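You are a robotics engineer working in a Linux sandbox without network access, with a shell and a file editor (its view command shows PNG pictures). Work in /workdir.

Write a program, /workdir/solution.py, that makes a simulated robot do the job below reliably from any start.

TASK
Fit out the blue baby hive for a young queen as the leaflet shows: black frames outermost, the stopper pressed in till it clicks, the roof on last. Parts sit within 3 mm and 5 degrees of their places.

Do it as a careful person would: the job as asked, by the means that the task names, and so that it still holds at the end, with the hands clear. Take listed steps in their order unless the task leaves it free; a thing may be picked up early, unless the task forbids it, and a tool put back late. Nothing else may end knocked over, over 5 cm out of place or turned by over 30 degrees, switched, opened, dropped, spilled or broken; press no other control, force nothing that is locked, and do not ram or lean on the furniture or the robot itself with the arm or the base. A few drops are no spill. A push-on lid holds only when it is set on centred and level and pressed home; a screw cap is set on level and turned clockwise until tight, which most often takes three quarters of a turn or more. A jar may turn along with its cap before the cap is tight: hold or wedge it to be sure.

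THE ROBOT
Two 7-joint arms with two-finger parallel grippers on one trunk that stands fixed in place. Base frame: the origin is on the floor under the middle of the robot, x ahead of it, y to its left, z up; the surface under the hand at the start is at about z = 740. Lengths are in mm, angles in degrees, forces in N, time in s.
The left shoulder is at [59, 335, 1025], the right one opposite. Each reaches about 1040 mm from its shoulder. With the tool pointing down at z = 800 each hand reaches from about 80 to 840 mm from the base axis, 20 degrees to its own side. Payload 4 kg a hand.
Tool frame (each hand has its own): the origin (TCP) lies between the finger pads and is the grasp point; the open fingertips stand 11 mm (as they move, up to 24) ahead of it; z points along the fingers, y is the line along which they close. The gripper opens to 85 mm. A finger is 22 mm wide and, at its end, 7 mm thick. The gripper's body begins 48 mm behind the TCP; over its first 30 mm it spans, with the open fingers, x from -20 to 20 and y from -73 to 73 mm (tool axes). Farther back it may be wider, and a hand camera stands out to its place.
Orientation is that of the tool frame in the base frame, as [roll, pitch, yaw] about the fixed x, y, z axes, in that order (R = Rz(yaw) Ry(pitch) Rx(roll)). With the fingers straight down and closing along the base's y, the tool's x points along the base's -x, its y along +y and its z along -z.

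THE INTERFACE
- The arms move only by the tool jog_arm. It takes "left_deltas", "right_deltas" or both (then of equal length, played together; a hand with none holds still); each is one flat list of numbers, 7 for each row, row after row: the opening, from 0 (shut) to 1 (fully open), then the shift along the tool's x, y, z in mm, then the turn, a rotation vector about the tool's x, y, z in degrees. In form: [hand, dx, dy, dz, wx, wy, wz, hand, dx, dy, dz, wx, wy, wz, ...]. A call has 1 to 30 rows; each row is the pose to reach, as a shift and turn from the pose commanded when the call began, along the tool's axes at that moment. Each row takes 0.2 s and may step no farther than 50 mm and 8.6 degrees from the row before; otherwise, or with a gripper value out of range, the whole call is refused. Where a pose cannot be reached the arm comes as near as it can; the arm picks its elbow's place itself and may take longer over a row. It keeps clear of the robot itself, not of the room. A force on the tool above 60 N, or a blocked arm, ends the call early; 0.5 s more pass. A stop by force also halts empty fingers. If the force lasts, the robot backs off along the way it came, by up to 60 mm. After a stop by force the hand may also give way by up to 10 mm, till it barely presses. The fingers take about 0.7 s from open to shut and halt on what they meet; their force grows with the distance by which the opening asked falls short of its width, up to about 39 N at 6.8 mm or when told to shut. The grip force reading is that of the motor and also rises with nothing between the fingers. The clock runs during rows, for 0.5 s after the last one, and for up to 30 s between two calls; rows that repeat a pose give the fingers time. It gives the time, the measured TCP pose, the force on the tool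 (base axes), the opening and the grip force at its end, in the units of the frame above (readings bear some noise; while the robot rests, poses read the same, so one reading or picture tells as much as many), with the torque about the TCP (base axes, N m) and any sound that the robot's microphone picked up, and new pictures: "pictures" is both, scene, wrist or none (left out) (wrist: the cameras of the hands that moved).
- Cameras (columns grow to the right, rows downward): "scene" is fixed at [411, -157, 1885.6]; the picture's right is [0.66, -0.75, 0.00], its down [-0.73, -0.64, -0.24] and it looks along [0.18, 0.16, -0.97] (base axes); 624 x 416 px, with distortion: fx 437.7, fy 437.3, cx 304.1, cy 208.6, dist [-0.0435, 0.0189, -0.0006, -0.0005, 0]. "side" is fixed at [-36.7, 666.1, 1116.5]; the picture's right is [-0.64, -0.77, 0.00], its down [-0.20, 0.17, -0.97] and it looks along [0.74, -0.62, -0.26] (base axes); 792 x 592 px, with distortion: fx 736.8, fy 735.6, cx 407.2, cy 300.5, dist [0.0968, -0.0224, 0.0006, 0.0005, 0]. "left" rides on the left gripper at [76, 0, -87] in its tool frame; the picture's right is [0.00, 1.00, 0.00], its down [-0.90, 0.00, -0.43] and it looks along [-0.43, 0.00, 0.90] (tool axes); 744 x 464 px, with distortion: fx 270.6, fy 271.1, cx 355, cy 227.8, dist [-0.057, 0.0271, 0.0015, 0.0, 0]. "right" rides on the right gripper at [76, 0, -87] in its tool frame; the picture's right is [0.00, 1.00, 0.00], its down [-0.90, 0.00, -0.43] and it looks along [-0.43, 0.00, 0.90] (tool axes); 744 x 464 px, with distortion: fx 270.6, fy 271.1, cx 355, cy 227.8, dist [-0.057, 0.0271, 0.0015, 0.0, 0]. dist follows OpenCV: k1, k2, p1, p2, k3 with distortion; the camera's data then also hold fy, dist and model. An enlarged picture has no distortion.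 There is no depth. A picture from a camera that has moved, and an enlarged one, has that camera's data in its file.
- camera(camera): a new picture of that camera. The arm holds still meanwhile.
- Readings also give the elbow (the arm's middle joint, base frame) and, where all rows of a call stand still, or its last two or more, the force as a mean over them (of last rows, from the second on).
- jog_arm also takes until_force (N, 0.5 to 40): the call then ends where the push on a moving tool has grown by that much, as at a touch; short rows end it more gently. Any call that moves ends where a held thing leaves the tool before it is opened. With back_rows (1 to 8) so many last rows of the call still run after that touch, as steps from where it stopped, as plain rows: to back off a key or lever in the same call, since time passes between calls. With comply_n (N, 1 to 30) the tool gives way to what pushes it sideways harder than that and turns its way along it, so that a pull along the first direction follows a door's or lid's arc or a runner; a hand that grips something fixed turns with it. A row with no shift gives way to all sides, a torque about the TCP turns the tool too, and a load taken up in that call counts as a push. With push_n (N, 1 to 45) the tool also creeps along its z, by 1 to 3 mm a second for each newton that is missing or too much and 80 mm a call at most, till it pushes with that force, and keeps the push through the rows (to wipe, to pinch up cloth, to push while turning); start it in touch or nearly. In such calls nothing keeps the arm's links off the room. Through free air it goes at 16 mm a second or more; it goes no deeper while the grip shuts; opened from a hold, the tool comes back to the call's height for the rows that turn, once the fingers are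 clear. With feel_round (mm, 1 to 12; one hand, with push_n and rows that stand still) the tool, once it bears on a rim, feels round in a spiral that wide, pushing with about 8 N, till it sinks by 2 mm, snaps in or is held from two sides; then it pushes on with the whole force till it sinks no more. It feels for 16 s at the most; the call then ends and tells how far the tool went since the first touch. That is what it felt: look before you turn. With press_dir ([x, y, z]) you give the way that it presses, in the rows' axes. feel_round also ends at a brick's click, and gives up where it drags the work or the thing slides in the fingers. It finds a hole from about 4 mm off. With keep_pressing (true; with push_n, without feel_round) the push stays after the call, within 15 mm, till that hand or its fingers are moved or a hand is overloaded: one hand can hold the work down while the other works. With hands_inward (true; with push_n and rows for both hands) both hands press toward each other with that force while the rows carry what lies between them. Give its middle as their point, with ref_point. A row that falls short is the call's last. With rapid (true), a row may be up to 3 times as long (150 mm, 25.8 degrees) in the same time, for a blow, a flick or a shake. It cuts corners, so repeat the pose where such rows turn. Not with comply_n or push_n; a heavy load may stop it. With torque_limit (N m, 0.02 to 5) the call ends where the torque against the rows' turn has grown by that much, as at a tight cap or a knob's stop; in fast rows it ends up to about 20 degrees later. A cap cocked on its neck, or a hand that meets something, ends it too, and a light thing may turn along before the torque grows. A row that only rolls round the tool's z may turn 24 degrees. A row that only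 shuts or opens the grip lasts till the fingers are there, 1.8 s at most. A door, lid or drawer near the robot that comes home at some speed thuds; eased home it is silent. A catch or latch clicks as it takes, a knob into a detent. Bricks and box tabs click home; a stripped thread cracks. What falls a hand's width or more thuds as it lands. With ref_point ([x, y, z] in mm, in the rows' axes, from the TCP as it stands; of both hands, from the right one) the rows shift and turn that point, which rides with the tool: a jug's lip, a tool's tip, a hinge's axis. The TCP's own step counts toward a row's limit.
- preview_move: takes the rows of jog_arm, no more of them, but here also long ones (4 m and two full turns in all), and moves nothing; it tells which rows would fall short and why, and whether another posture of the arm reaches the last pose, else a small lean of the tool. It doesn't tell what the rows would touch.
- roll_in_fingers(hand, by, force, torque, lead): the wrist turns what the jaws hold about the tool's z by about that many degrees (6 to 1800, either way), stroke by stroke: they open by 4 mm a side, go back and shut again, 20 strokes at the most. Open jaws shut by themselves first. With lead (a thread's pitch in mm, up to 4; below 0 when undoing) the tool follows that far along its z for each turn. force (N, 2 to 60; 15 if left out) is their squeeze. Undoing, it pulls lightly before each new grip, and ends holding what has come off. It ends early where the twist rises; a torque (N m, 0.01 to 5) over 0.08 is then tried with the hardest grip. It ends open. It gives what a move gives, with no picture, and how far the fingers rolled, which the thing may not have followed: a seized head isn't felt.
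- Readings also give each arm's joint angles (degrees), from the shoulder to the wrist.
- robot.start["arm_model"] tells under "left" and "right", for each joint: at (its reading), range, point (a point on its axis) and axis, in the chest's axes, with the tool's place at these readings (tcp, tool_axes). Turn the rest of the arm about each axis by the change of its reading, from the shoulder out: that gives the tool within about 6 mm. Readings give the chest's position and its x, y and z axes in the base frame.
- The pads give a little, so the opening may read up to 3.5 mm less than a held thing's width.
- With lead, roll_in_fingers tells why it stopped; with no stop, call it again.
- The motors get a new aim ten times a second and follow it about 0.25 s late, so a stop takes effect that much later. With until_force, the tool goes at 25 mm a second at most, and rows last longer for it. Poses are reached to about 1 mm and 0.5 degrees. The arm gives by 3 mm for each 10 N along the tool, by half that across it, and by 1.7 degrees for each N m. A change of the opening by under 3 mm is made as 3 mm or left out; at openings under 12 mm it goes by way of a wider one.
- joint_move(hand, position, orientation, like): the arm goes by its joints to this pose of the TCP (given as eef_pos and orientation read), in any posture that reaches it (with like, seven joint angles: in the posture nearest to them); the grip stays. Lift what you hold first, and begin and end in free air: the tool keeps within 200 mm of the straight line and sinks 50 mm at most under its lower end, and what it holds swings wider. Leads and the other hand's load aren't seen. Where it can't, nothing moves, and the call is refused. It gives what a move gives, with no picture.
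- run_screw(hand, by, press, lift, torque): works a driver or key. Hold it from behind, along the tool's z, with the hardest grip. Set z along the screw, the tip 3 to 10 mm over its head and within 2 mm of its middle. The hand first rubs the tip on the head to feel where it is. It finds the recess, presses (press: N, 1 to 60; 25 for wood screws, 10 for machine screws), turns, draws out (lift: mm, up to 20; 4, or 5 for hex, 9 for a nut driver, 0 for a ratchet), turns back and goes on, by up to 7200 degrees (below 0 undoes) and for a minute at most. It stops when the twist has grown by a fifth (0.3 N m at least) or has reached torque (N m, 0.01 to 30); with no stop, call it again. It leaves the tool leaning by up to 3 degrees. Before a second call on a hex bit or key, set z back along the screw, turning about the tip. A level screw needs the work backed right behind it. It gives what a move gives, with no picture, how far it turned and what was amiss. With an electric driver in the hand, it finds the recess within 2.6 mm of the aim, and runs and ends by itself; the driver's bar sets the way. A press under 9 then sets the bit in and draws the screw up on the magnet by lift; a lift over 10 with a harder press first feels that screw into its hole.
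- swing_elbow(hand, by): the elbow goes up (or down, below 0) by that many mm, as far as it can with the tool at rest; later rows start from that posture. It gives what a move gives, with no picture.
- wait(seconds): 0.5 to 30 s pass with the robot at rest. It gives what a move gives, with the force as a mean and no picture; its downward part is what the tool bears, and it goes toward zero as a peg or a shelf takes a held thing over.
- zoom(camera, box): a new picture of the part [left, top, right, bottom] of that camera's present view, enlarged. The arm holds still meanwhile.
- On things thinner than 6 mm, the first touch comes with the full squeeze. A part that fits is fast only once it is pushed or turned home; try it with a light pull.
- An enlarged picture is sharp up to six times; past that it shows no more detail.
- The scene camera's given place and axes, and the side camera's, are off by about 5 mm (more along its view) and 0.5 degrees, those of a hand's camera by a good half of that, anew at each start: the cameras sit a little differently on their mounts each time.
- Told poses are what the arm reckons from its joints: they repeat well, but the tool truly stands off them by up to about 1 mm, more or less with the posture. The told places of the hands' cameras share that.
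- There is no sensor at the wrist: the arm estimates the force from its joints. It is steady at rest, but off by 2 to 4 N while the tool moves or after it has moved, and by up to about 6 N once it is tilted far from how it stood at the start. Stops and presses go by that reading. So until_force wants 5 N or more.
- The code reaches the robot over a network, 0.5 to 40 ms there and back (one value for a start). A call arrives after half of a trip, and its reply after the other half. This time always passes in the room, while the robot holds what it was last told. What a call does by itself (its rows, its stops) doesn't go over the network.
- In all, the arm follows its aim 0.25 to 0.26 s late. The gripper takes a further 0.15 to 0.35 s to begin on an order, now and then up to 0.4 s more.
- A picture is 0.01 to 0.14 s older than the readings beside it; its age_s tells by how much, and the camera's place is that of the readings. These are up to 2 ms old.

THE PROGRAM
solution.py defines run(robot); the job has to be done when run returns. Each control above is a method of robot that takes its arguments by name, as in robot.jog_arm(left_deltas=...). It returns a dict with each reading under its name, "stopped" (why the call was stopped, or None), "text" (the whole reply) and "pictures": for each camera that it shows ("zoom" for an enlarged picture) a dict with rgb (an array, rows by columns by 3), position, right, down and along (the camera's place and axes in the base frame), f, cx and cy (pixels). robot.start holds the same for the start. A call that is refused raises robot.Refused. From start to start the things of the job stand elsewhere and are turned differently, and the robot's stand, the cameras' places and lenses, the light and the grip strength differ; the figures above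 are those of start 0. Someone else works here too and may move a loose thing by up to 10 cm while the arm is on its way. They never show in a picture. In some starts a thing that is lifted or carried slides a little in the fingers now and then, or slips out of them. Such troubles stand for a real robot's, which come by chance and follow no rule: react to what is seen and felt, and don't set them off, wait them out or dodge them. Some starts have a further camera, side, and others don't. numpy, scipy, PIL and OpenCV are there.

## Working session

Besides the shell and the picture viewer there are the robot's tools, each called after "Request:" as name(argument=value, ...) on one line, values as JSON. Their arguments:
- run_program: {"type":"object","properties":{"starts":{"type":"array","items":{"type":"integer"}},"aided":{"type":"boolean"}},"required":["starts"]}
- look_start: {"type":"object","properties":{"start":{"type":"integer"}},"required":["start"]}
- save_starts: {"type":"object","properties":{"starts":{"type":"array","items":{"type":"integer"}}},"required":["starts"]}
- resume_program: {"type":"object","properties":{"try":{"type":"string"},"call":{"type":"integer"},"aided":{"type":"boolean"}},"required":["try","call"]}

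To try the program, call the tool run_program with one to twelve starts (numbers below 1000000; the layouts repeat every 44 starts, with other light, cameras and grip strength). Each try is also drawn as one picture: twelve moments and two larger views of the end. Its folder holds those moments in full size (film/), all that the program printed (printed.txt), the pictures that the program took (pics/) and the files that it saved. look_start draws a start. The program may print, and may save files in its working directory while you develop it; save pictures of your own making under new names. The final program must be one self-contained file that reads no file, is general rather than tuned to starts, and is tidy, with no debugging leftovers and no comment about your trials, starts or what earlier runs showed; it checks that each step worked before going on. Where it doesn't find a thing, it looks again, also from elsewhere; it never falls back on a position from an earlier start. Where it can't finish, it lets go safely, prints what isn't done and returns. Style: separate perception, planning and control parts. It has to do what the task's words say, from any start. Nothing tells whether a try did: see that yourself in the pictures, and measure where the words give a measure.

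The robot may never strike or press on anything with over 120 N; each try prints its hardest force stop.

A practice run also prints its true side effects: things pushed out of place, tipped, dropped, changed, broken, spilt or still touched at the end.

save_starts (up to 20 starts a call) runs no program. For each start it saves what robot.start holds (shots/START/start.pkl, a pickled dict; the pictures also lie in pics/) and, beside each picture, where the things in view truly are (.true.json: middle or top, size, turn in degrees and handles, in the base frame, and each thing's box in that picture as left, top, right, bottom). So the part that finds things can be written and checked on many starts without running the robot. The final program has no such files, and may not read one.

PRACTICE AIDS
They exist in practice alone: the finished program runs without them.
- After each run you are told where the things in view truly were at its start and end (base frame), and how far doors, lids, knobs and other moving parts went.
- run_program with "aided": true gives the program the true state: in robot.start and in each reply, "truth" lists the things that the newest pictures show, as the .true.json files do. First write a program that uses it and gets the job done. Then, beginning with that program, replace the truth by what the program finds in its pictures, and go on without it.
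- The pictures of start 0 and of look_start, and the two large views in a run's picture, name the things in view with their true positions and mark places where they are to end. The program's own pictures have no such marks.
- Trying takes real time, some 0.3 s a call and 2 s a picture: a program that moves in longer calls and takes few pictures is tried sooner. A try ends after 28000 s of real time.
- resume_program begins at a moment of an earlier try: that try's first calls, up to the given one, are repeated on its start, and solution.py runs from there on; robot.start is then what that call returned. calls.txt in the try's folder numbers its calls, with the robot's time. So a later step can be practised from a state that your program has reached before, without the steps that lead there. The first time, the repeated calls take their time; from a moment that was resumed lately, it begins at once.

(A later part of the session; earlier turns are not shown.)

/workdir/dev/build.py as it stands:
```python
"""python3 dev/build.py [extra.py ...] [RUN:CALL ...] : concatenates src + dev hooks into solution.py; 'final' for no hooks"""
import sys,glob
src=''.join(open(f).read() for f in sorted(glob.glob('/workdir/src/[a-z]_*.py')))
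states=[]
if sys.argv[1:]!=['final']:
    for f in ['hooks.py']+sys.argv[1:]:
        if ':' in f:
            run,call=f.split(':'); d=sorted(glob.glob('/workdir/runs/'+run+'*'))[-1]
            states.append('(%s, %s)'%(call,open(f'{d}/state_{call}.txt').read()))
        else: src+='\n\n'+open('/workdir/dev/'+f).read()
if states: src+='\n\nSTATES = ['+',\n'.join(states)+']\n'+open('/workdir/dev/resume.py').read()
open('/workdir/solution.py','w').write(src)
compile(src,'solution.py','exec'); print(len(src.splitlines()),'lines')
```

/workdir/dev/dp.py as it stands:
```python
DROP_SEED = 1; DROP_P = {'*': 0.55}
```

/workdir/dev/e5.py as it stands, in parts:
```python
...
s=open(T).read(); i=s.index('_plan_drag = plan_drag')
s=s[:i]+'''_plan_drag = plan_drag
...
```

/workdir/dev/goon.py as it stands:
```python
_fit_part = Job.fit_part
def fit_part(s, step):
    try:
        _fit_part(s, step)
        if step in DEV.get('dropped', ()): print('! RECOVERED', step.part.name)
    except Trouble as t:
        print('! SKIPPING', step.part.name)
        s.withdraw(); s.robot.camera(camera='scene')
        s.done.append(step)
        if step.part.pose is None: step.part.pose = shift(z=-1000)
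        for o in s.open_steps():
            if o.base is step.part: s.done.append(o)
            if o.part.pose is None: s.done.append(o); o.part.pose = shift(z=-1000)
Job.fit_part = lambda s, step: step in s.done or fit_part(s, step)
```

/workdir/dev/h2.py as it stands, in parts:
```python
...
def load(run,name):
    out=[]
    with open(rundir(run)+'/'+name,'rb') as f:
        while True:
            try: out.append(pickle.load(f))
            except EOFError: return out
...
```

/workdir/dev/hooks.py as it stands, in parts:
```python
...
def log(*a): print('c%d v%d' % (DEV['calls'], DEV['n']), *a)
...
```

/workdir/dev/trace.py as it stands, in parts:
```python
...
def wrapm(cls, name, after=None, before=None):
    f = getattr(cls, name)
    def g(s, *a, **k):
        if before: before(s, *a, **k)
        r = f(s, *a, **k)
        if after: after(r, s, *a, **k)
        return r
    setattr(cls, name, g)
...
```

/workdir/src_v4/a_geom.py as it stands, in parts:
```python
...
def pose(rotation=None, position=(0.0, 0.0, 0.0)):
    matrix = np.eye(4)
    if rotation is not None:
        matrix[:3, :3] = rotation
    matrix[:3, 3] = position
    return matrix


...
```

```bash
cd /workdir; cat >> dev/trace.py <<'EOF'
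wrapm(Arm, 'move', lambda r, s, *t, **k: s.load and log('   res', s.load.name, r, (s.pose @ s.hold - t[-1] @ s.hold)[:3, 3], Rotation.from_matrix(s.pose[:3, :3] @ t[-1][:3, :3].T).as_rotvec(degrees=True)))
EOF
echo "DROP_SEED=2; DROP_P={'*':0.3}" > dev/dp.py; python3 dev/build.py trace.py goon.py dp.py drop.py
```

```text
2833 lines
```

Request:
run_program(starts=[88,90,93,94,96,98,101,103,100,102,105,107], aided=true)

```text
start 88: the program ran to its end; ended at 1268 s after 700 calls; force stops 0; side effects: none; picture: runs/035_start88/film.png
truly, at the start (base frame, mm): baby hive middle [741.0, -49.0, 797.0], turned -99.0 degrees; queen excluder middle [592.0, 346.0, 796.0], turned -86.0 degrees; feeder middle [586.0, 415.0, 796.0], turned -86.0 degrees; fondant block middle [643.0, 196.0, 784.0], turned -86.0 degrees; entrance slide middle [630.0, 278.0, 774.0], turned -86.0 degrees; fondant block middle [573.0, 191.0, 784.0], turned -86.0 degrees; vent slide middle [560.0, 272.0, 774.0], turned -86.0 degrees; foundation frame middle [749.0, 365.0, 800.0], turned -86.0 degrees; comb frame middle [745.0, 415.0, 800.0], turned -86.0 degrees; comb frame middle [756.0, 265.0, 800.0], turned -86.0 degrees; comb frame middle [760.0, 215.0, 800.0], turned -86.0 degrees; foundation frame middle [752.0, 315.0, 800.0], turned -86.0 degrees; inner cover middle [591.0, -344.0, 759.0], turned -85.0 degrees; hive roof middle [751.0, -354.0, 777.0], turned -85.0 degrees; feed hole stopper middle [605.0, -494.0, 757.0], turned -85.0 degrees; comb board middle [675.0, 309.0, 787.0], turned -86.0 degrees
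truly, at the end (base frame, mm): baby hive middle [703.0, -50.0, 797.0], turned -90.0 degrees; queen excluder middle [715.0, -124.0, 798.0], turned -90.0 degrees; feeder middle [715.0, -149.0, 798.0], turned -89.0 degrees; fondant block middle [695.0, -148.0, 790.0], turned -90.0 degrees; entrance slide middle [637.0, 9.0, 779.0], turned -90.0 degrees; fondant block middle [736.0, -148.0, 790.0], turned -90.0 degrees; vent slide middle [638.0, -110.0, 779.0], turned -90.0 degrees; foundation frame middle [714.0, 45.0, 804.0], turned -90.0 degrees; comb frame middle [714.0, 9.0, 804.0], turned -90.0 degrees; comb frame middle [715.0, -63.0, 804.0], turned -90.0 degrees; comb frame middle [715.0, -27.0, 804.0], turned -90.0 degrees; foundation frame middle [715.0, -98.0, 804.0], turned -90.0 degrees; inner cover middle [715.0, -50.0, 858.0], turned -90.0 degrees; hive roof middle [715.0, -50.0, 872.0], turned -90.0 degrees; feed hole stopper middle [714.0, -144.0, 857.0], turned -83.0 degrees; comb board middle [675.0, 309.0, 787.0], turned -86.0 degrees
! inspect True fondant block [-2.08  2.95 -0.5   0.32  1.69 -0.55]
! c361 DROP black frame at [750. 300. 923.]
! located c389 v112 black frame [748. 294. 791.] lean 0 err 1.9 tilt 0
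! RECOVERED black frame
! c470 DROP vent slide at [606.  13. 907.]
! located c499 v144 vent slide [ 618. -179.  752.] lean 88 err 2.0 tilt 90
! plan R any w4.0 ax1 cost 5.5 skew0 open18
! meet c523 v149 w12.0 ax0
! RECOVERED vent slide
Done: the hive is fitted out.

start 90: the program ran to its end; ended at 1588 s after 862 calls; force stops 0; side effects: none; picture: runs/035_start90/film.png
truly, at the start (base frame, mm): baby hive middle [681.0, -47.0, 797.0], turned -99.0 degrees; queen excluder middle [594.0, 328.0, 796.0], turned -89.0 degrees; feeder middle [594.0, 396.0, 796.0], turned -89.0 degrees; fondant block middle [636.0, 175.0, 784.0], turned -89.0 degrees; entrance slide middle [628.0, 257.0, 774.0], turned -89.0 degrees; fondant block middle [566.0, 174.0, 784.0], turned -89.0 degrees; vent slide middle [558.0, 256.0, 774.0], turned -89.0 degrees; foundation frame middle [752.0, 336.0, 800.0], turned -89.0 degrees; comb frame middle [752.0, 386.0, 800.0], turned -89.0 degrees; comb frame middle [753.0, 236.0, 800.0], turned -89.0 degrees; comb frame middle [754.0, 186.0, 800.0], turned -89.0 degrees; foundation frame middle [753.0, 286.0, 800.0], turned -89.0 degrees; inner cover middle [617.0, -350.0, 759.0], turned -99.0 degrees; hive roof middle [769.0, -400.0, 777.0], turned -99.0 degrees; feed hole stopper middle [592.0, -499.0, 757.0], turned -99.0 degrees; comb board middle [675.0, 285.0, 787.0], turned -89.0 degrees
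truly, at the end (base frame, mm): baby hive middle [680.0, -47.0, 797.0], turned -99.0 degrees; queen excluder middle [680.0, -122.0, 798.0], turned -99.0 degrees; feeder middle [676.0, -147.0, 798.0], turned -99.0 degrees; fondant block middle [655.0, -144.0, 790.0], turned -97.0 degrees; entrance slide middle [625.0, 22.0, 779.0], turned -99.0 degrees; fondant block middle [698.0, -151.0, 790.0], turned -98.0 degrees; vent slide middle [606.0, -96.0, 779.0], turned -99.0 degrees; foundation frame middle [684.0, -97.0, 804.0], turned -99.0 degrees; comb frame middle [694.0, -26.0, 804.0], turned -99.0 degrees; comb frame middle [701.0, 9.0, 804.0], turned -99.0 degrees; comb frame middle [689.0, -61.0, 804.0], turned -99.0 degrees; foundation frame middle [705.0, 46.0, 804.0], turned -99.0 degrees; inner cover middle [692.0, -48.0, 858.0], turned -99.0 degrees; hive roof middle [691.0, -49.0, 872.0], turned -99.0 degrees; feed hole stopper middle [676.0, -141.0, 857.0], turned 29.0 degrees
! c237 DROP comb frame at [712.  59. 922.]
! located c265 v77 comb frame [733. 109. 782.] lean 0 err 0.2 tilt 0
! plan L own w18.0 ax0 cost 1.5 skew5 open32
! RECOVERED comb frame
! c359 the comb frame slipped out of the fingers
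! located c387 v113 comb frame [753. 185. 801.] lean 0 err 1.0 tilt 0
! c404 DROP comb frame at [690. -61. 922.]
! located c435 v125 comb frame [690. -61. 804.] lean 1 err 1.1 tilt 0
! RECOVERED comb frame
! c485 DROP black frame at [742. 274. 924.]
! located c513 v148 black frame [753. 307. 848.] lean 43 err 1.0 tilt 43
! RECOVERED black frame
! c692 DROP stopper at [ 653. -241.  903.]
! located c722 v214 stopper [ 613. -317.  757.] lean 0 err 1.6 tilt 0
! RECOVERED stopper
! c785 the roof slipped out of the fingers
! located c815 v238 roof [ 765. -402.  776.] lean 0 err 1.2 tilt 0
Done: the hive is fitted out.

start 93: the program ran to its end; ended at 1267 s after 702 calls; force stops 0; side effects: none; picture: runs/035_start93/film.png
truly, at the start (base frame, mm): baby hive middle [736.0, -44.0, 797.0], turned -81.0 degrees; queen excluder middle [595.0, 329.0, 796.0], turned -85.0 degrees; feeder middle [589.0, 397.0, 796.0], turned -85.0 degrees; fondant block middle [648.0, 179.0, 784.0], turned -85.0 degrees; entrance slide middle [634.0, 260.0, 774.0], turned -85.0 degrees; fondant block middle [578.0, 173.0, 784.0], turned -85.0 degrees; vent slide middle [565.0, 254.0, 774.0], turned -85.0 degrees; foundation frame middle [752.0, 349.0, 800.0], turned -85.0 degrees; comb frame middle [748.0, 399.0, 800.0], turned -85.0 degrees; comb frame middle [761.0, 249.0, 800.0], turned -85.0 degrees; comb frame middle [765.0, 199.0, 800.0], turned -85.0 degrees; foundation frame middle [756.0, 299.0, 800.0], turned -85.0 degrees; inner cover middle [594.0, -334.0, 759.0], turned -92.0 degrees; hive roof middle [751.0, -366.0, 777.0], turned -92.0 degrees; feed hole stopper middle [588.0, -485.0, 757.0], turned -92.0 degrees; roof board middle [681.0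, -363.0, 744.0], turned -92.0 degrees
truly, at the end (base frame, mm): baby hive middle [698.0, -43.0, 797.0], turned -80.0 degrees; queen excluder middle [722.0, -114.0, 798.0], turned -80.0 degrees; feeder middle [726.0, -139.0, 798.0], turned -80.0 degrees; fondant block middle [705.0, -142.0, 790.0], turned -80.0 degrees; entrance slide middle [623.0, 4.0, 779.0], turned -80.0 degrees; fondant block middle [748.0, -137.0, 790.0], turned -80.0 degrees; vent slide middle [644.0, -113.0, 779.0], turned -80.0 degrees; foundation frame middle [693.0, 53.0, 804.0], turned -80.0 degrees; comb frame middle [711.0, -54.0, 804.0], turned -80.0 degrees; comb frame middle [699.0, 17.0, 804.0], turned -80.0 degrees; comb frame middle [705.0, -19.0, 804.0], turned -80.0 degrees; foundation frame middle [718.0, -89.0, 804.0], turned -80.0 degrees; inner cover middle [710.0, -40.0, 858.0], turned -80.0 degrees; hive roof middle [709.0, -40.0, 872.0], turned 100.0 degrees; feed hole stopper middle [727.0, -133.0, 857.0], turned -99.0 degrees; roof board middle [681.0, -363.0, 744.0], turned -92.0 degrees
! c343 DROP black frame at [752. 266. 924.]
! located c372 v107 black frame [755. 300. 805.] lean 2 err 2.6 tilt 2
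! RECOVERED black frame
! c496 DROP inner cover at [ 598. -323.  892.]
! located c526 v152 inner cover [ 592. -330.  759.] lean 0 err 1.9 tilt 0
! RECOVERED inner cover
! c618 DROP roof at [ 727. -228.  924.]
! located c647 v185 roof [ 713. -258.  835.] lean 27 err 2.5 tilt 26
! RECOVERED roof
Done: the hive is fitted out.

start 94: the program ran to its end; ended at 2838 s after 1410 calls; force stops 0; side effects: none; picture: runs/035_start94/film.png
truly, at the start (base frame, mm): baby hive middle [767.0, -4.0, 797.0], turned -90.0 degrees; queen excluder middle [604.0, 339.0, 796.0], turned -87.0 degrees; feeder middle [601.0, 407.0, 796.0], turned -87.0 degrees; fondant block middle [651.0, 187.0, 784.0], turned -87.0 degrees; entrance slide middle [640.0, 269.0, 774.0], turned -87.0 degrees; fondant block middle [581.0, 184.0, 784.0], turned -87.0 degrees; vent slide middle [571.0, 266.0, 774.0], turned -87.0 degrees; foundation frame middle [761.0, 353.0, 800.0], turned -87.0 degrees; comb frame middle [759.0, 403.0, 800.0], turned -87.0 degrees; comb frame middle [766.0, 253.0, 800.0], turned -87.0 degrees; comb frame middle [769.0, 203.0, 800.0], turned -87.0 degrees; foundation frame middle [764.0, 303.0, 800.0], turned -87.0 degrees; inner cover middle [602.0, -302.0, 759.0], turned -94.0 degrees; hive roof middle [758.0, -338.0, 777.0], turned -94.0 degrees; feed hole stopper middle [592.0, -453.0, 757.0], turned -94.0 degrees; roof board middle [688.0, -333.0, 744.0], turned -94.0 degrees
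truly, at the end (base frame, mm): baby hive middle [724.0, -2.0, 797.0], turned -98.0 degrees; queen excluder middle [724.0, -77.0, 798.0], turned -98.0 degrees; feeder middle [721.0, -102.0, 798.0], turned -98.0 degrees; fondant block middle [699.0, -100.0, 790.0], turned -98.0 degrees; entrance slide middle [666.0, 65.0, 779.0], turned -98.0 degrees; fondant block middle [742.0, -106.0, 790.0], turned -96.0 degrees; vent slide middle [651.0, -52.0, 779.0], turned -98.0 degrees; foundation frame middle [728.0, -53.0, 804.0], turned -98.0 degrees; comb frame middle [738.0, 19.0, 804.0], turned 82.0 degrees; comb frame middle [743.0, 55.0, 804.0], turned -98.0 degrees; comb frame middle [732.0, -16.0, 804.0], turned 82.0 degrees; foundation frame middle [748.0, 90.0, 804.0], turned -98.0 degrees; inner cover middle [735.0, -4.0, 858.0], turned -98.0 degrees; hive roof middle [735.0, -3.0, 872.0], turned -97.0 degrees; feed hole stopper middle [723.0, -97.0, 857.0], turned -151.0 degrees
om 890 [-110.    0.] 16s
! located c531 v143 comb frame [856.  60. 749.] lean 90 err 0.9 tilt 90
! plan None
! drag c539 94 ('L', '[853.4 76.7 781.9 | 180.0 -30.0 -30.0]', array([-58.,  -0.,  -0.])) 20s
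! room 960 [-40.   0.] 7s
! located c574 v153 comb frame [810.  62. 749.] lean 90 err 0.8 tilt 90
! plan L any w10.6 ax2 cost 48.5 skew0 open25
! meet c596 v158 w18.0 ax0
! c786 the comb frame does not go into its place
! located c824 v258 comb frame [813. 109. 753.] lean 89 err 0.3 tilt 89
! plan L any w10.6 ax2 cost 32.4 skew12 open43
! meet c847 v263 w18.0 ax0
! RECOVERED comb frame
! c1035 DROP inner cover at [735.  -6. 891.]
! located c1064 v324 inner cover [727. -24. 866.] lean 0 err 0.8 tilt 0
! RECOVERED inner cover
! c1114 DROP stopper at [ 699. -164.  903.]
! located c1145 v345 stopper [ 616. -121.  749.] lean 178 err 1.0 tilt 180
! plan R any w32.0 ax1 cost 21.8 skew0 open46
! take_up failed c1163
! located c1188 v357 stopper [ 616. -122.  749.] lean 178 err 1.2 tilt 180
! plan R any w32.0 ax0 cost 26.6 skew0 open46
! take_up failed c1206
! located c1232 v369 stopper [ 616. -121.  749.] lean 178 err 1.2 tilt 180
! plan L any w32.0 ax1 cost 30.8 skew0 open46
! drag c1238 66 ('R', '[613.0 -122.6 784.0 | 180.0 -30.0 0.0]', array([-55., -60.,   0.])) 88s
! room inf False 0s
! located c1271 v379 stopper [ 572. -168.  749.] lean 177 err 1.2 tilt 180
! plan L any w32.0 ax0 cost 21.8 skew0 open46
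! meet c1295 v384 w32.0 ax0
! RECOVERED stopper
Done: the hive is fitted out.

start 96: the program ran to its end; ended at 1552 s after 826 calls; force stops 0; side effects: none; picture: runs/035_start96/film.png
truly, at the start (base frame, mm): baby hive middle [718.0, -9.0, 797.0], turned -82.0 degrees; queen excluder middle [607.0, 341.0, 796.0], turned -94.0 degrees; feeder middle [611.0, 409.0, 796.0], turned -94.0 degrees; fondant block middle [637.0, 185.0, 784.0], turned -94.0 degrees; entrance slide middle [636.0, 267.0, 774.0], turned -94.0 degrees; fondant block middle [568.0, 189.0, 784.0], turned -94.0 degrees; vent slide middle [566.0, 272.0, 774.0], turned -94.0 degrees; foundation frame middle [765.0, 337.0, 800.0], turned -94.0 degrees; comb frame middle [768.0, 387.0, 800.0], turned -94.0 degrees; comb frame middle [759.0, 238.0, 800.0], turned -94.0 degrees; comb frame middle [756.0, 188.0, 800.0], turned -94.0 degrees; foundation frame middle [762.0, 287.0, 800.0], turned -94.0 degrees; inner cover middle [592.0, -325.0, 759.0], turned -95.0 degrees; hive roof middle [747.0, -363.0, 777.0], turned -95.0 degrees; feed hole stopper middle [579.0, -476.0, 757.0], turned -95.0 degrees; comb board middle [684.0, 292.0, 787.0], turned -94.0 degrees
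truly, at the end (base frame, mm): baby hive middle [716.0, -8.0, 797.0], turned -87.0 degrees; queen excluder middle [730.0, -82.0, 798.0], turned -87.0 degrees; feeder middle [731.0, -108.0, 798.0], turned -87.0 degrees; fondant block middle [710.0, -109.0, 790.0], turned -87.0 degrees; entrance slide middle [647.0, 48.0, 779.0], turned -87.0 degrees; fondant block middle [754.0, -107.0, 790.0], turned -85.0 degrees; vent slide middle [653.0, -71.0, 779.0], turned -87.0 degrees; foundation frame middle [729.0, -56.0, 804.0], turned -87.0 degrees; comb frame middle [725.0, 51.0, 804.0], turned -88.0 degrees; comb frame middle [726.0, 15.0, 804.0], turned -87.0 degrees; comb frame middle [726.0, -21.0, 804.0], turned -87.0 degrees; foundation frame middle [723.0, 86.0, 804.0], turned -87.0 degrees; inner cover middle [727.0, -8.0, 858.0], turned -88.0 degrees; hive roof middle [727.0, -9.0, 872.0], turned -87.0 degrees; feed hole stopper middle [731.0, -102.0, 857.0], turned -86.0 degrees; roof board middle [677.0, -357.0, 744.0], turned -95.0 degrees
! c158 the fondant block slipped out of the fingers
! located c186 v49 fondant block [568. 189. 785.] lean 180 err 0.9 tilt 0
! c390 the comb frame slipped out of the fingers
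! located c418 v116 comb frame [757. 185. 803.] lean 2 err 1.6 tilt 2
! c495 DROP entrance slide at [634.  50. 906.]
! located c524 v146 entrance slide [624.  -2. 753.] lean 91 err 2.0 tilt 90
! plan R any w12.0 ax0 cost 15.4 skew0 open20
! meet c548 v151 w4.0 ax1
! meet c568 v154 w12.0 ax0
! RECOVERED entrance slide
! c751 DROP roof at [729. -18. 924.]
! located c780 v213 roof [729. -54. 876.] lean 3 err 1.1 tilt 3
! RECOVERED roof
Done: the hive is fitted out.

start 98: the program ran to its end; ended at 1243 s after 700 calls; force stops 0; side effects: none; picture: runs/035_start98/film.png
truly, at the start (base frame, mm): baby hive middle [715.0, -35.0, 797.0], turned -101.0 degrees; queen excluder middle [591.0, 343.0, 796.0], turned -90.0 degrees; feeder middle [590.0, 411.0, 796.0], turned -90.0 degrees; fondant block middle [632.0, 189.0, 784.0], turned -90.0 degrees; entrance slide middle [624.0, 271.0, 774.0], turned -90.0 degrees; fondant block middle [562.0, 189.0, 784.0], turned -90.0 degrees; vent slide middle [554.0, 271.0, 774.0], turned -90.0 degrees; foundation frame middle [749.0, 350.0, 800.0], turned -90.0 degrees; comb frame middle [748.0, 400.0, 800.0], turned -90.0 degrees; comb frame middle [749.0, 250.0, 800.0], turned -90.0 degrees; comb frame middle [750.0, 200.0, 800.0], turned -90.0 degrees; foundation frame middle [749.0, 300.0, 800.0], turned -90.0 degrees; inner cover middle [597.0, -312.0, 759.0], turned -90.0 degrees; hive roof middle [755.0, -337.0, 777.0], turned -90.0 degrees; feed hole stopper middle [598.0, -463.0, 757.0], turned -90.0 degrees; comb board middle [671.0, 300.0, 787.0], turned -90.0 degrees
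truly, at the end (base frame, mm): baby hive middle [683.0, -22.0, 797.0], turned -100.0 degrees; queen excluder middle [681.0, -97.0, 798.0], turned -100.0 degrees; feeder middle [678.0, -121.0, 798.0], turned -100.0 degrees; fondant block middle [658.0, -117.0, 790.0], turned -100.0 degrees; entrance slide middle [629.0, 48.0, 779.0], turned -100.0 degrees; fondant block middle [699.0, -125.0, 790.0], turned -100.0 degrees; vent slide middle [608.0, -69.0, 779.0], turned -100.0 degrees; foundation frame middle [710.0, 70.0, 804.0], turned 80.0 degrees; comb frame middle [698.0, 0.0, 804.0], turned -100.0 degrees; comb frame middle [704.0, 35.0, 804.0], turned -100.0 degrees; comb frame middle [692.0, -37.0, 804.0], turned -100.0 degrees; foundation frame middle [686.0, -71.0, 804.0], turned -100.0 degrees; inner cover middle [695.0, -24.0, 858.0], turned -100.0 degrees; hive roof middle [694.0, -25.0, 872.0], turned -100.0 degrees; feed hole stopper middle [679.0, -117.0, 857.0], turned -92.0 degrees; comb board middle [671.0, 300.0, 787.0], turned -90.0 degrees
! inspect True fondant block [-2.13 -1.23 -0.68 -0.96  2.89 -0.73]
! inspect True fondant block [-1.15  2.12  0.46 -0.16  0.53 -0.09]
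! c226 DROP black frame at [718. 120. 923.]
! located c254 v73 black frame [737. 128. 781.] lean 26 err 0.9 tilt 26
! plan R any w18.0 ax0 cost 20.7 skew9 open50
! take_up failed c280
! located c306 v85 black frame [738. 146. 778.] lean 37 err 1.3 tilt 38
! plan R any w18.0 ax0 cost 18.4 skew0 open32
! meet c333 v90 w18.0 ax0
! RECOVERED black frame
Done: the hive is fitted out.

start 101: the program ran to its end; ended at 1731 s after 888 calls; force stops 0; side effects: hive slide1 on the floor; picture: runs/035_start101/film.png
truly, at the start (base frame, mm): baby hive middle [670.0, -22.0, 797.0], turned -61.0 degrees; queen excluder middle [599.0, 336.0, 796.0], turned -90.0 degrees; feeder middle [599.0, 404.0, 796.0], turned -90.0 degrees; fondant block middle [638.0, 182.0, 784.0], turned -90.0 degrees; entrance slide middle [632.0, 264.0, 774.0], turned -90.0 degrees; fondant block middle [568.0, 182.0, 784.0], turned -90.0 degrees; vent slide middle [562.0, 264.0, 774.0], turned -90.0 degrees; foundation frame middle [757.0, 342.0, 800.0], turned -90.0 degrees; comb frame middle [757.0, 392.0, 800.0], turned -90.0 degrees; comb frame middle [757.0, 242.0, 800.0], turned -90.0 degrees; comb frame middle [756.0, 192.0, 800.0], turned -90.0 degrees; foundation frame middle [757.0, 292.0, 800.0], turned -90.0 degrees; inner cover middle [596.0, -323.0, 759.0], turned -87.0 degrees; hive roof middle [755.0, -339.0, 777.0], turned -87.0 degrees; feed hole stopper middle [605.0, -474.0, 757.0], turned -87.0 degrees; comb board middle [679.0, 292.0, 787.0], turned -90.0 degrees
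truly, at the end (base frame, mm): baby hive middle [647.0, -23.0, 797.0], turned -64.0 degrees; queen excluder middle [689.0, -86.0, 798.0], turned -64.0 degrees; feeder middle [701.0, -109.0, 798.0], turned -64.0 degrees; fondant block middle [683.0, -119.0, 790.0], turned 116.0 degrees; entrance slide middle [561.0, 2.0, 779.0], turned -64.0 degrees; fondant block middle [722.0, -100.0, 790.0], turned -66.0 degrees; vent slide middle [259.0, -144.0, 13.0], turned -172.0 degrees; foundation frame middle [615.0, 67.0, 804.0], turned -64.0 degrees; comb frame middle [646.0, 1.0, 804.0], turned -64.0 degrees; comb frame middle [631.0, 36.0, 804.0], turned -64.0 degrees; comb frame middle [663.0, -30.0, 804.0], turned -64.0 degrees; foundation frame middle [678.0, -63.0, 804.0], turned -64.0 degrees; inner cover middle [656.0, -18.0, 858.0], turned -65.0 degrees; hive roof middle [657.0, -19.0, 872.0], turned -64.0 degrees; feed hole stopper middle [696.0, -103.0, 857.0], turned -95.0 degrees
! c188 DROP fondant block at [641. 157. 917.]
! located c217 v64 fondant block [679. 177. 766.] lean 90 err 1.2 tilt 90
! plan L own w21.0 ax0 cost 1.0 skew12 open53
! inspect True fondant block [ 0.28  2.05 -1.39 -0.33  1.25 -0.01]
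! RECOVERED fondant block
! c377 DROP comb frame at [717. 251. 924.]
! located c406 v129 comb frame [758. 230. 849.] lean 45 err 2.8 tilt 45
! RECOVERED comb frame
! c464 DROP comb frame at [675.  -3. 923.]
! located c494 v152 comb frame [676.  27. 894.] lean 16 err 0.6 tilt 16
! RECOVERED comb frame
! c618 DROP vent slide at [599. -61. 908.]
! c765 the vent slide was not found
! SKIPPING vent slide
! inspect True roof [ 0.   -2.36  0.44 -0.1   0.13 -0.77]
Done: the hive is fitted out.

start 103: the program ran to its end; ended at 1637 s after 813 calls; force stops 0; side effects: hive plug on the floor; hive roof on the floor; picture: runs/035_start103/film.png
truly, at the start (base frame, mm): baby hive middle [751.0, -30.0, 797.0], turned -75.0 degrees; queen excluder middle [587.0, 333.0, 796.0], turned -91.0 degrees; feeder middle [588.0, 401.0, 796.0], turned -91.0 degrees; fondant block middle [623.0, 179.0, 784.0], turned -91.0 degrees; entrance slide middle [618.0, 261.0, 774.0], turned -91.0 degrees; fondant block middle [553.0, 180.0, 784.0], turned -91.0 degrees; vent slide middle [548.0, 262.0, 774.0], turned -91.0 degrees; foundation frame middle [745.0, 336.0, 800.0], turned -91.0 degrees; comb frame middle [746.0, 386.0, 800.0], turned -91.0 degrees; comb frame middle [743.0, 236.0, 800.0], turned -91.0 degrees; comb frame middle [742.0, 186.0, 800.0], turned -91.0 degrees; foundation frame middle [744.0, 286.0, 800.0], turned -91.0 degrees; inner cover middle [610.0, -330.0, 759.0], turned -100.0 degrees; hive roof middle [762.0, -381.0, 777.0], turned -100.0 degrees; feed hole stopper middle [585.0, -479.0, 757.0], turned -100.0 degrees
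truly, at the end (base frame, mm): baby hive middle [708.0, -33.0, 797.0], turned -76.0 degrees; queen excluder middle [737.0, -102.0, 798.0], turned -76.0 degrees; feeder middle [745.0, -128.0, 798.0], turned -76.0 degrees; fondant block middle [724.0, -132.0, 790.0], turned -76.0 degrees; entrance slide middle [630.0, 8.0, 779.0], turned -76.0 degrees; fondant block middle [765.0, -123.0, 790.0], turned -75.0 degrees; vent slide middle [659.0, -107.0, 779.0], turned -76.0 degrees; foundation frame middle [732.0, -78.0, 804.0], turned -76.0 degrees; comb frame middle [705.0, 27.0, 804.0], turned -76.0 degrees; comb frame middle [713.0, -9.0, 804.0], turned -76.0 degrees; comb frame middle [723.0, -43.0, 804.0], turned -76.0 degrees; foundation frame middle [696.0, 61.0, 804.0], turned -75.0 degrees; inner cover middle [719.0, -30.0, 858.0], turned -76.0 degrees; hive roof middle [368.0, 21.0, 30.0], turned -122.0 degrees; feed hole stopper middle [1381.0, -693.0, 16.0], turned 11.0 degrees; comb board middle [666.0, 288.0, 787.0], turned -91.0 degrees
! c112 DROP feeder at [ 732. -125.  929.]
! located c141 v38 feeder [ 738. -124.  833.] lean 21 err 1.5 tilt 21
! plan L own w6.0 ax1 cost 1.5 skew10 open28
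! RECOVERED feeder
! plan R own w21.0 ax0 cost 0.0 skew0 open35
! stock again c215 left
! plan R own w21.0 ax0 cost 0.0 skew0 open35
! c634 DROP stopper at [ 594. -460.  903.]
! located c694 v199 stopper [ 749. -125.  837.] lean 118 err 1181.7 tilt 90
! plan None
! drag c700 inf None 52s
! room inf False 0s
! c700 the stopper lies out of the hands' reach
! SKIPPING stopper
! c720 DROP roof at [713. -53. 923.]
! c806 the roof was not found
! SKIPPING roof
Done: the hive is fitted out.

start 100: the program ran to its end; ended at 1138 s after 636 calls; force stops 0; side effects: none; picture: runs/035_start100/film.png
truly, at the start (base frame, mm): baby hive middle [686.0, -31.0, 797.0], turned -78.0 degrees; queen excluder middle [588.0, 335.0, 796.0], turned -88.0 degrees; feeder middle [586.0, 404.0, 796.0], turned -88.0 degrees; fondant block middle [633.0, 183.0, 784.0], turned -88.0 degrees; entrance slide middle [624.0, 265.0, 774.0], turned -88.0 degrees; fondant block middle [563.0, 181.0, 784.0], turned -88.0 degrees; vent slide middle [554.0, 263.0, 774.0], turned -88.0 degrees; foundation frame middle [746.0, 347.0, 800.0], turned -88.0 degrees; comb frame middle [744.0, 397.0, 800.0], turned -88.0 degrees; comb frame middle [749.0, 247.0, 800.0], turned -88.0 degrees; comb frame middle [751.0, 197.0, 800.0], turned -88.0 degrees; foundation frame middle [748.0, 297.0, 800.0], turned -88.0 degrees; inner cover middle [578.0, -328.0, 759.0], turned -90.0 degrees; hive roof middle [736.0, -354.0, 777.0], turned -90.0 degrees; feed hole stopper middle [577.0, -479.0, 757.0], turned -90.0 degrees; comb board middle [670.0, 294.0, 787.0], turned -88.0 degrees
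truly, at the end (base frame, mm): baby hive middle [686.0, -31.0, 797.0], turned -78.0 degrees; queen excluder middle [712.0, -102.0, 798.0], turned -78.0 degrees; feeder middle [718.0, -127.0, 798.0], turned -79.0 degrees; fondant block middle [698.0, -130.0, 790.0], turned -79.0 degrees; entrance slide middle [609.0, 13.0, 779.0], turned -78.0 degrees; fondant block middle [740.0, -122.0, 790.0], turned -82.0 degrees; vent slide middle [634.0, -103.0, 779.0], turned -78.0 degrees; foundation frame middle [677.0, 63.0, 804.0], turned -78.0 degrees; comb frame middle [692.0, -7.0, 804.0], turned -78.0 degrees; comb frame middle [684.0, 28.0, 804.0], turned -78.0 degrees; comb frame middle [699.0, -42.0, 804.0], turned -78.0 degrees; foundation frame middle [707.0, -77.0, 804.0], turned -79.0 degrees; inner cover middle [697.0, -30.0, 858.0], turned -78.0 degrees; hive roof middle [697.0, -29.0, 872.0], turned -78.0 degrees; feed hole stopper middle [716.0, -122.0, 857.0], turned -94.0 degrees; roof board middle [666.0, -353.0, 744.0], turned -90.0 degrees
! inspect True fondant block [-0.53  2.51 -0.12  0.06 -0.19  0.01]
! c270 the comb frame slipped out of the fingers
! located c299 v90 comb frame [745. 399. 802.] lean 0 err 2.3 tilt 0
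! c563 the roof slipped out of the fingers
! located c592 v178 roof [ 737. -352.  777.] lean 0 err 2.3 tilt 0
Done: the hive is fitted out.

start 102: the program ran to its end; ended at 1679 s after 877 calls; force stops 0; side effects: none; picture: runs/035_start102/film.png
truly, at the start (base frame, mm): baby hive middle [752.0, 3.0, 797.0], turned -80.0 degrees; queen excluder middle [587.0, 350.0, 796.0], turned -89.0 degrees; feeder middle [586.0, 419.0, 796.0], turned -89.0 degrees; fondant block middle [630.0, 197.0, 784.0], turned -89.0 degrees; entrance slide middle [622.0, 279.0, 774.0], turned -89.0 degrees; fondant block middle [560.0, 196.0, 784.0], turned -89.0 degrees; vent slide middle [552.0, 278.0, 774.0], turned -89.0 degrees; foundation frame middle [745.0, 360.0, 800.0], turned -89.0 degrees; comb frame middle [744.0, 410.0, 800.0], turned -89.0 degrees; comb frame middle [747.0, 260.0, 800.0], turned -89.0 degrees; comb frame middle [748.0, 210.0, 800.0], turned -89.0 degrees; foundation frame middle [746.0, 310.0, 800.0], turned -89.0 degrees; inner cover middle [590.0, -310.0, 759.0], turned -92.0 degrees; hive roof middle [747.0, -341.0, 777.0], turned -92.0 degrees; feed hole stopper middle [584.0, -461.0, 757.0], turned -92.0 degrees; comb board middle [668.0, 308.0, 787.0], turned -89.0 degrees
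truly, at the end (base frame, mm): baby hive middle [714.0, 5.0, 797.0], turned -86.0 degrees; queen excluder middle [731.0, -68.0, 798.0], turned -86.0 degrees; feeder middle [732.0, -90.0, 798.0], turned -85.0 degrees; fondant block middle [710.0, -92.0, 790.0], turned -84.0 degrees; entrance slide middle [644.0, 59.0, 779.0], turned -86.0 degrees; fondant block middle [752.0, -88.0, 790.0], turned -85.0 degrees; vent slide middle [653.0, -60.0, 779.0], turned -86.0 degrees; foundation frame middle [718.0, 100.0, 804.0], turned 95.0 degrees; comb frame middle [723.0, 28.0, 804.0], turned -86.0 degrees; comb frame middle [721.0, 64.0, 804.0], turned -85.0 degrees; comb frame middle [726.0, -8.0, 804.0], turned -86.0 degrees; foundation frame middle [729.0, -43.0, 804.0], turned -86.0 degrees; inner cover middle [726.0, 5.0, 858.0], turned -86.0 degrees; hive roof middle [725.0, 6.0, 872.0], turned -86.0 degrees; feed hole stopper middle [733.0, -89.0, 857.0], turned -85.0 degrees; comb board middle [667.0, 308.0, 787.0], turned -89.0 degrees
! c221 DROP black frame at [720. 129. 923.]
! located c250 v71 black frame [699. 156. 782.] lean 18 err 1.2 tilt 18
! plan R any w18.0 ax0 cost 10.1 skew0 open32
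! meet c278 v76 w18.0 ax0
! RECOVERED black frame
! c337 DROP comb frame at [721.  64. 923.]
! located c366 v97 comb frame [722.  64. 804.] lean 0 err 1.0 tilt 0
! RECOVERED comb frame
! c506 DROP entrance slide at [631.  72. 907.]
! located c535 v147 entrance slide [590. -81. 754.] lean 89 err 1.0 tilt 90
! plan R any w12.0 ax2 cost 9.1 skew0 open26
! meet c559 v152 w4.0 ax1
! meet c581 v155 w12.0 ax0
! RECOVERED entrance slide
! c789 DROP roof at [ 732. -125.  923.]
! located c818 v224 roof [ 765. -166.  845.] lean 29 err 1.4 tilt 29
! plan R own w18.0 ax1 cost 1.5 skew7 open50
! RECOVERED roof
Done: the hive is fitted out.

start 105: the program ran to its end; ended at 1106 s after 642 calls; force stops 0; side effects: none; picture: runs/035_start105/film.png
truly, at the start (base frame, mm): baby hive middle [735.0, -25.0, 797.0], turned -102.0 degrees; queen excluder middle [605.0, 328.0, 796.0], turned -90.0 degrees; feeder middle [605.0, 397.0, 796.0], turned -90.0 degrees; fondant block middle [645.0, 175.0, 784.0], turned -90.0 degrees; entrance slide middle [638.0, 257.0, 774.0], turned -90.0 degrees; fondant block middle [575.0, 175.0, 784.0], turned -90.0 degrees; vent slide middle [568.0, 257.0, 774.0], turned -90.0 degrees; foundation frame middle [763.0, 334.0, 800.0], turned -90.0 degrees; comb frame middle [763.0, 384.0, 800.0], turned -90.0 degrees; comb frame middle [763.0, 234.0, 800.0], turned -90.0 degrees; comb frame middle [763.0, 184.0, 800.0], turned -90.0 degrees; foundation frame middle [763.0, 284.0, 800.0], turned -90.0 degrees; inner cover middle [604.0, -322.0, 759.0], turned -86.0 degrees; hive roof middle [763.0, -335.0, 777.0], turned -86.0 degrees; feed hole stopper middle [614.0, -472.0, 757.0], turned -86.0 degrees
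truly, at the end (base frame, mm): baby hive middle [639.0, -10.0, 797.0], turned -89.0 degrees; queen excluder middle [652.0, -84.0, 798.0], turned -89.0 degrees; feeder middle [653.0, -109.0, 798.0], turned -89.0 degrees; fondant block middle [631.0, -109.0, 790.0], turned -90.0 degrees; entrance slide middle [573.0, 49.0, 779.0], turned -89.0 degrees; fondant block middle [674.0, -108.0, 790.0], turned -90.0 degrees; vent slide middle [574.0, -70.0, 779.0], turned -89.0 degrees; foundation frame middle [652.0, -58.0, 804.0], turned -89.0 degrees; comb frame middle [651.0, 13.0, 804.0], turned -89.0 degrees; comb frame middle [649.0, 49.0, 804.0], turned -89.0 degrees; comb frame middle [650.0, -22.0, 804.0], turned -89.0 degrees; foundation frame middle [649.0, 86.0, 804.0], turned -89.0 degrees; inner cover middle [651.0, -9.0, 858.0], turned -89.0 degrees; hive roof middle [651.0, -11.0, 872.0], turned -89.0 degrees; feed hole stopper middle [652.0, -103.0, 857.0], turned -78.0 degrees
! c78 DROP queen excluder at [652. -83. 929.]
! located c107 v31 queen excluder [652. -83. 798.] lean 0 err 1.2 tilt 0
! RECOVERED queen excluder
! c301 DROP comb frame at [756. 223. 923.]
! located c329 v94 comb frame [763. 235. 802.] lean 0 err 2.2 tilt 0
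! RECOVERED comb frame
Done: the hive is fitted out.

start 107: the program ran to its end; ended at 1182 s after 675 calls; force stops 0; side effects: none; picture: runs/035_start107/film.png
truly, at the start (base frame, mm): baby hive middle [718.0, -36.0, 797.0], turned -73.0 degrees; queen excluder middle [613.0, 338.0, 796.0], turned -94.0 degrees; feeder middle [618.0, 406.0, 796.0], turned -94.0 degrees; fondant block middle [640.0, 182.0, 784.0], turned -94.0 degrees; entrance slide middle [640.0, 264.0, 774.0], turned -94.0 degrees; fondant block middle [571.0, 187.0, 784.0], turned -94.0 degrees; vent slide middle [570.0, 269.0, 774.0], turned -94.0 degrees; foundation frame middle [771.0, 332.0, 800.0], turned -94.0 degrees; comb frame middle [774.0, 382.0, 800.0], turned -94.0 degrees; comb frame middle [763.0, 232.0, 800.0], turned -94.0 degrees; comb frame middle [759.0, 182.0, 800.0], turned -94.0 degrees; foundation frame middle [767.0, 282.0, 800.0], turned -94.0 degrees; inner cover middle [587.0, -335.0, 759.0], turned -89.0 degrees; hive roof middle [746.0, -357.0, 777.0], turned -89.0 degrees; feed hole stopper middle [591.0, -486.0, 757.0], turned -89.0 degrees; comb board middle [689.0, 288.0, 787.0], turned -94.0 degrees
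truly, at the end (base frame, mm): baby hive middle [687.0, -50.0, 797.0], turned -79.0 degrees; queen excluder middle [711.0, -121.0, 798.0], turned -79.0 degrees; feeder middle [716.0, -142.0, 798.0], turned -79.0 degrees; fondant block middle [695.0, -146.0, 790.0], turned -79.0 degrees; entrance slide middle [611.0, -4.0, 779.0], turned -79.0 degrees; fondant block middle [739.0, -137.0, 790.0], turned -79.0 degrees; vent slide middle [633.0, -121.0, 779.0], turned -79.0 degrees; foundation frame middle [680.0, 45.0, 804.0], turned -79.0 degrees; comb frame middle [700.0, -61.0, 804.0], turned -79.0 degrees; comb frame middle [686.0, 10.0, 804.0], turned -79.0 degrees; comb frame middle [693.0, -26.0, 804.0], turned -79.0 degrees; foundation frame middle [707.0, -96.0, 804.0], turned -79.0 degrees; inner cover middle [696.0, -47.0, 858.0], turned -79.0 degrees; hive roof middle [698.0, -48.0, 872.0], turned -79.0 degrees; feed hole stopper middle [714.0, -140.0, 857.0], turned -81.0 degrees; roof board middle [676.0, -358.0, 744.0], turned -89.0 degrees
! c157 DROP fondant block at [574. 179. 916.]
! located c186 v49 fondant block [572. 187. 785.] lean 180 err 0.9 tilt 0
! RECOVERED fondant block
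! c529 DROP inner cover at [ 676. -104.  891.]
! located c559 v158 inner cover [ 661. -140.  866.] lean 0 err 1.5 tilt 0
! RECOVERED inner cover
Done: the hive is fitted out.
```

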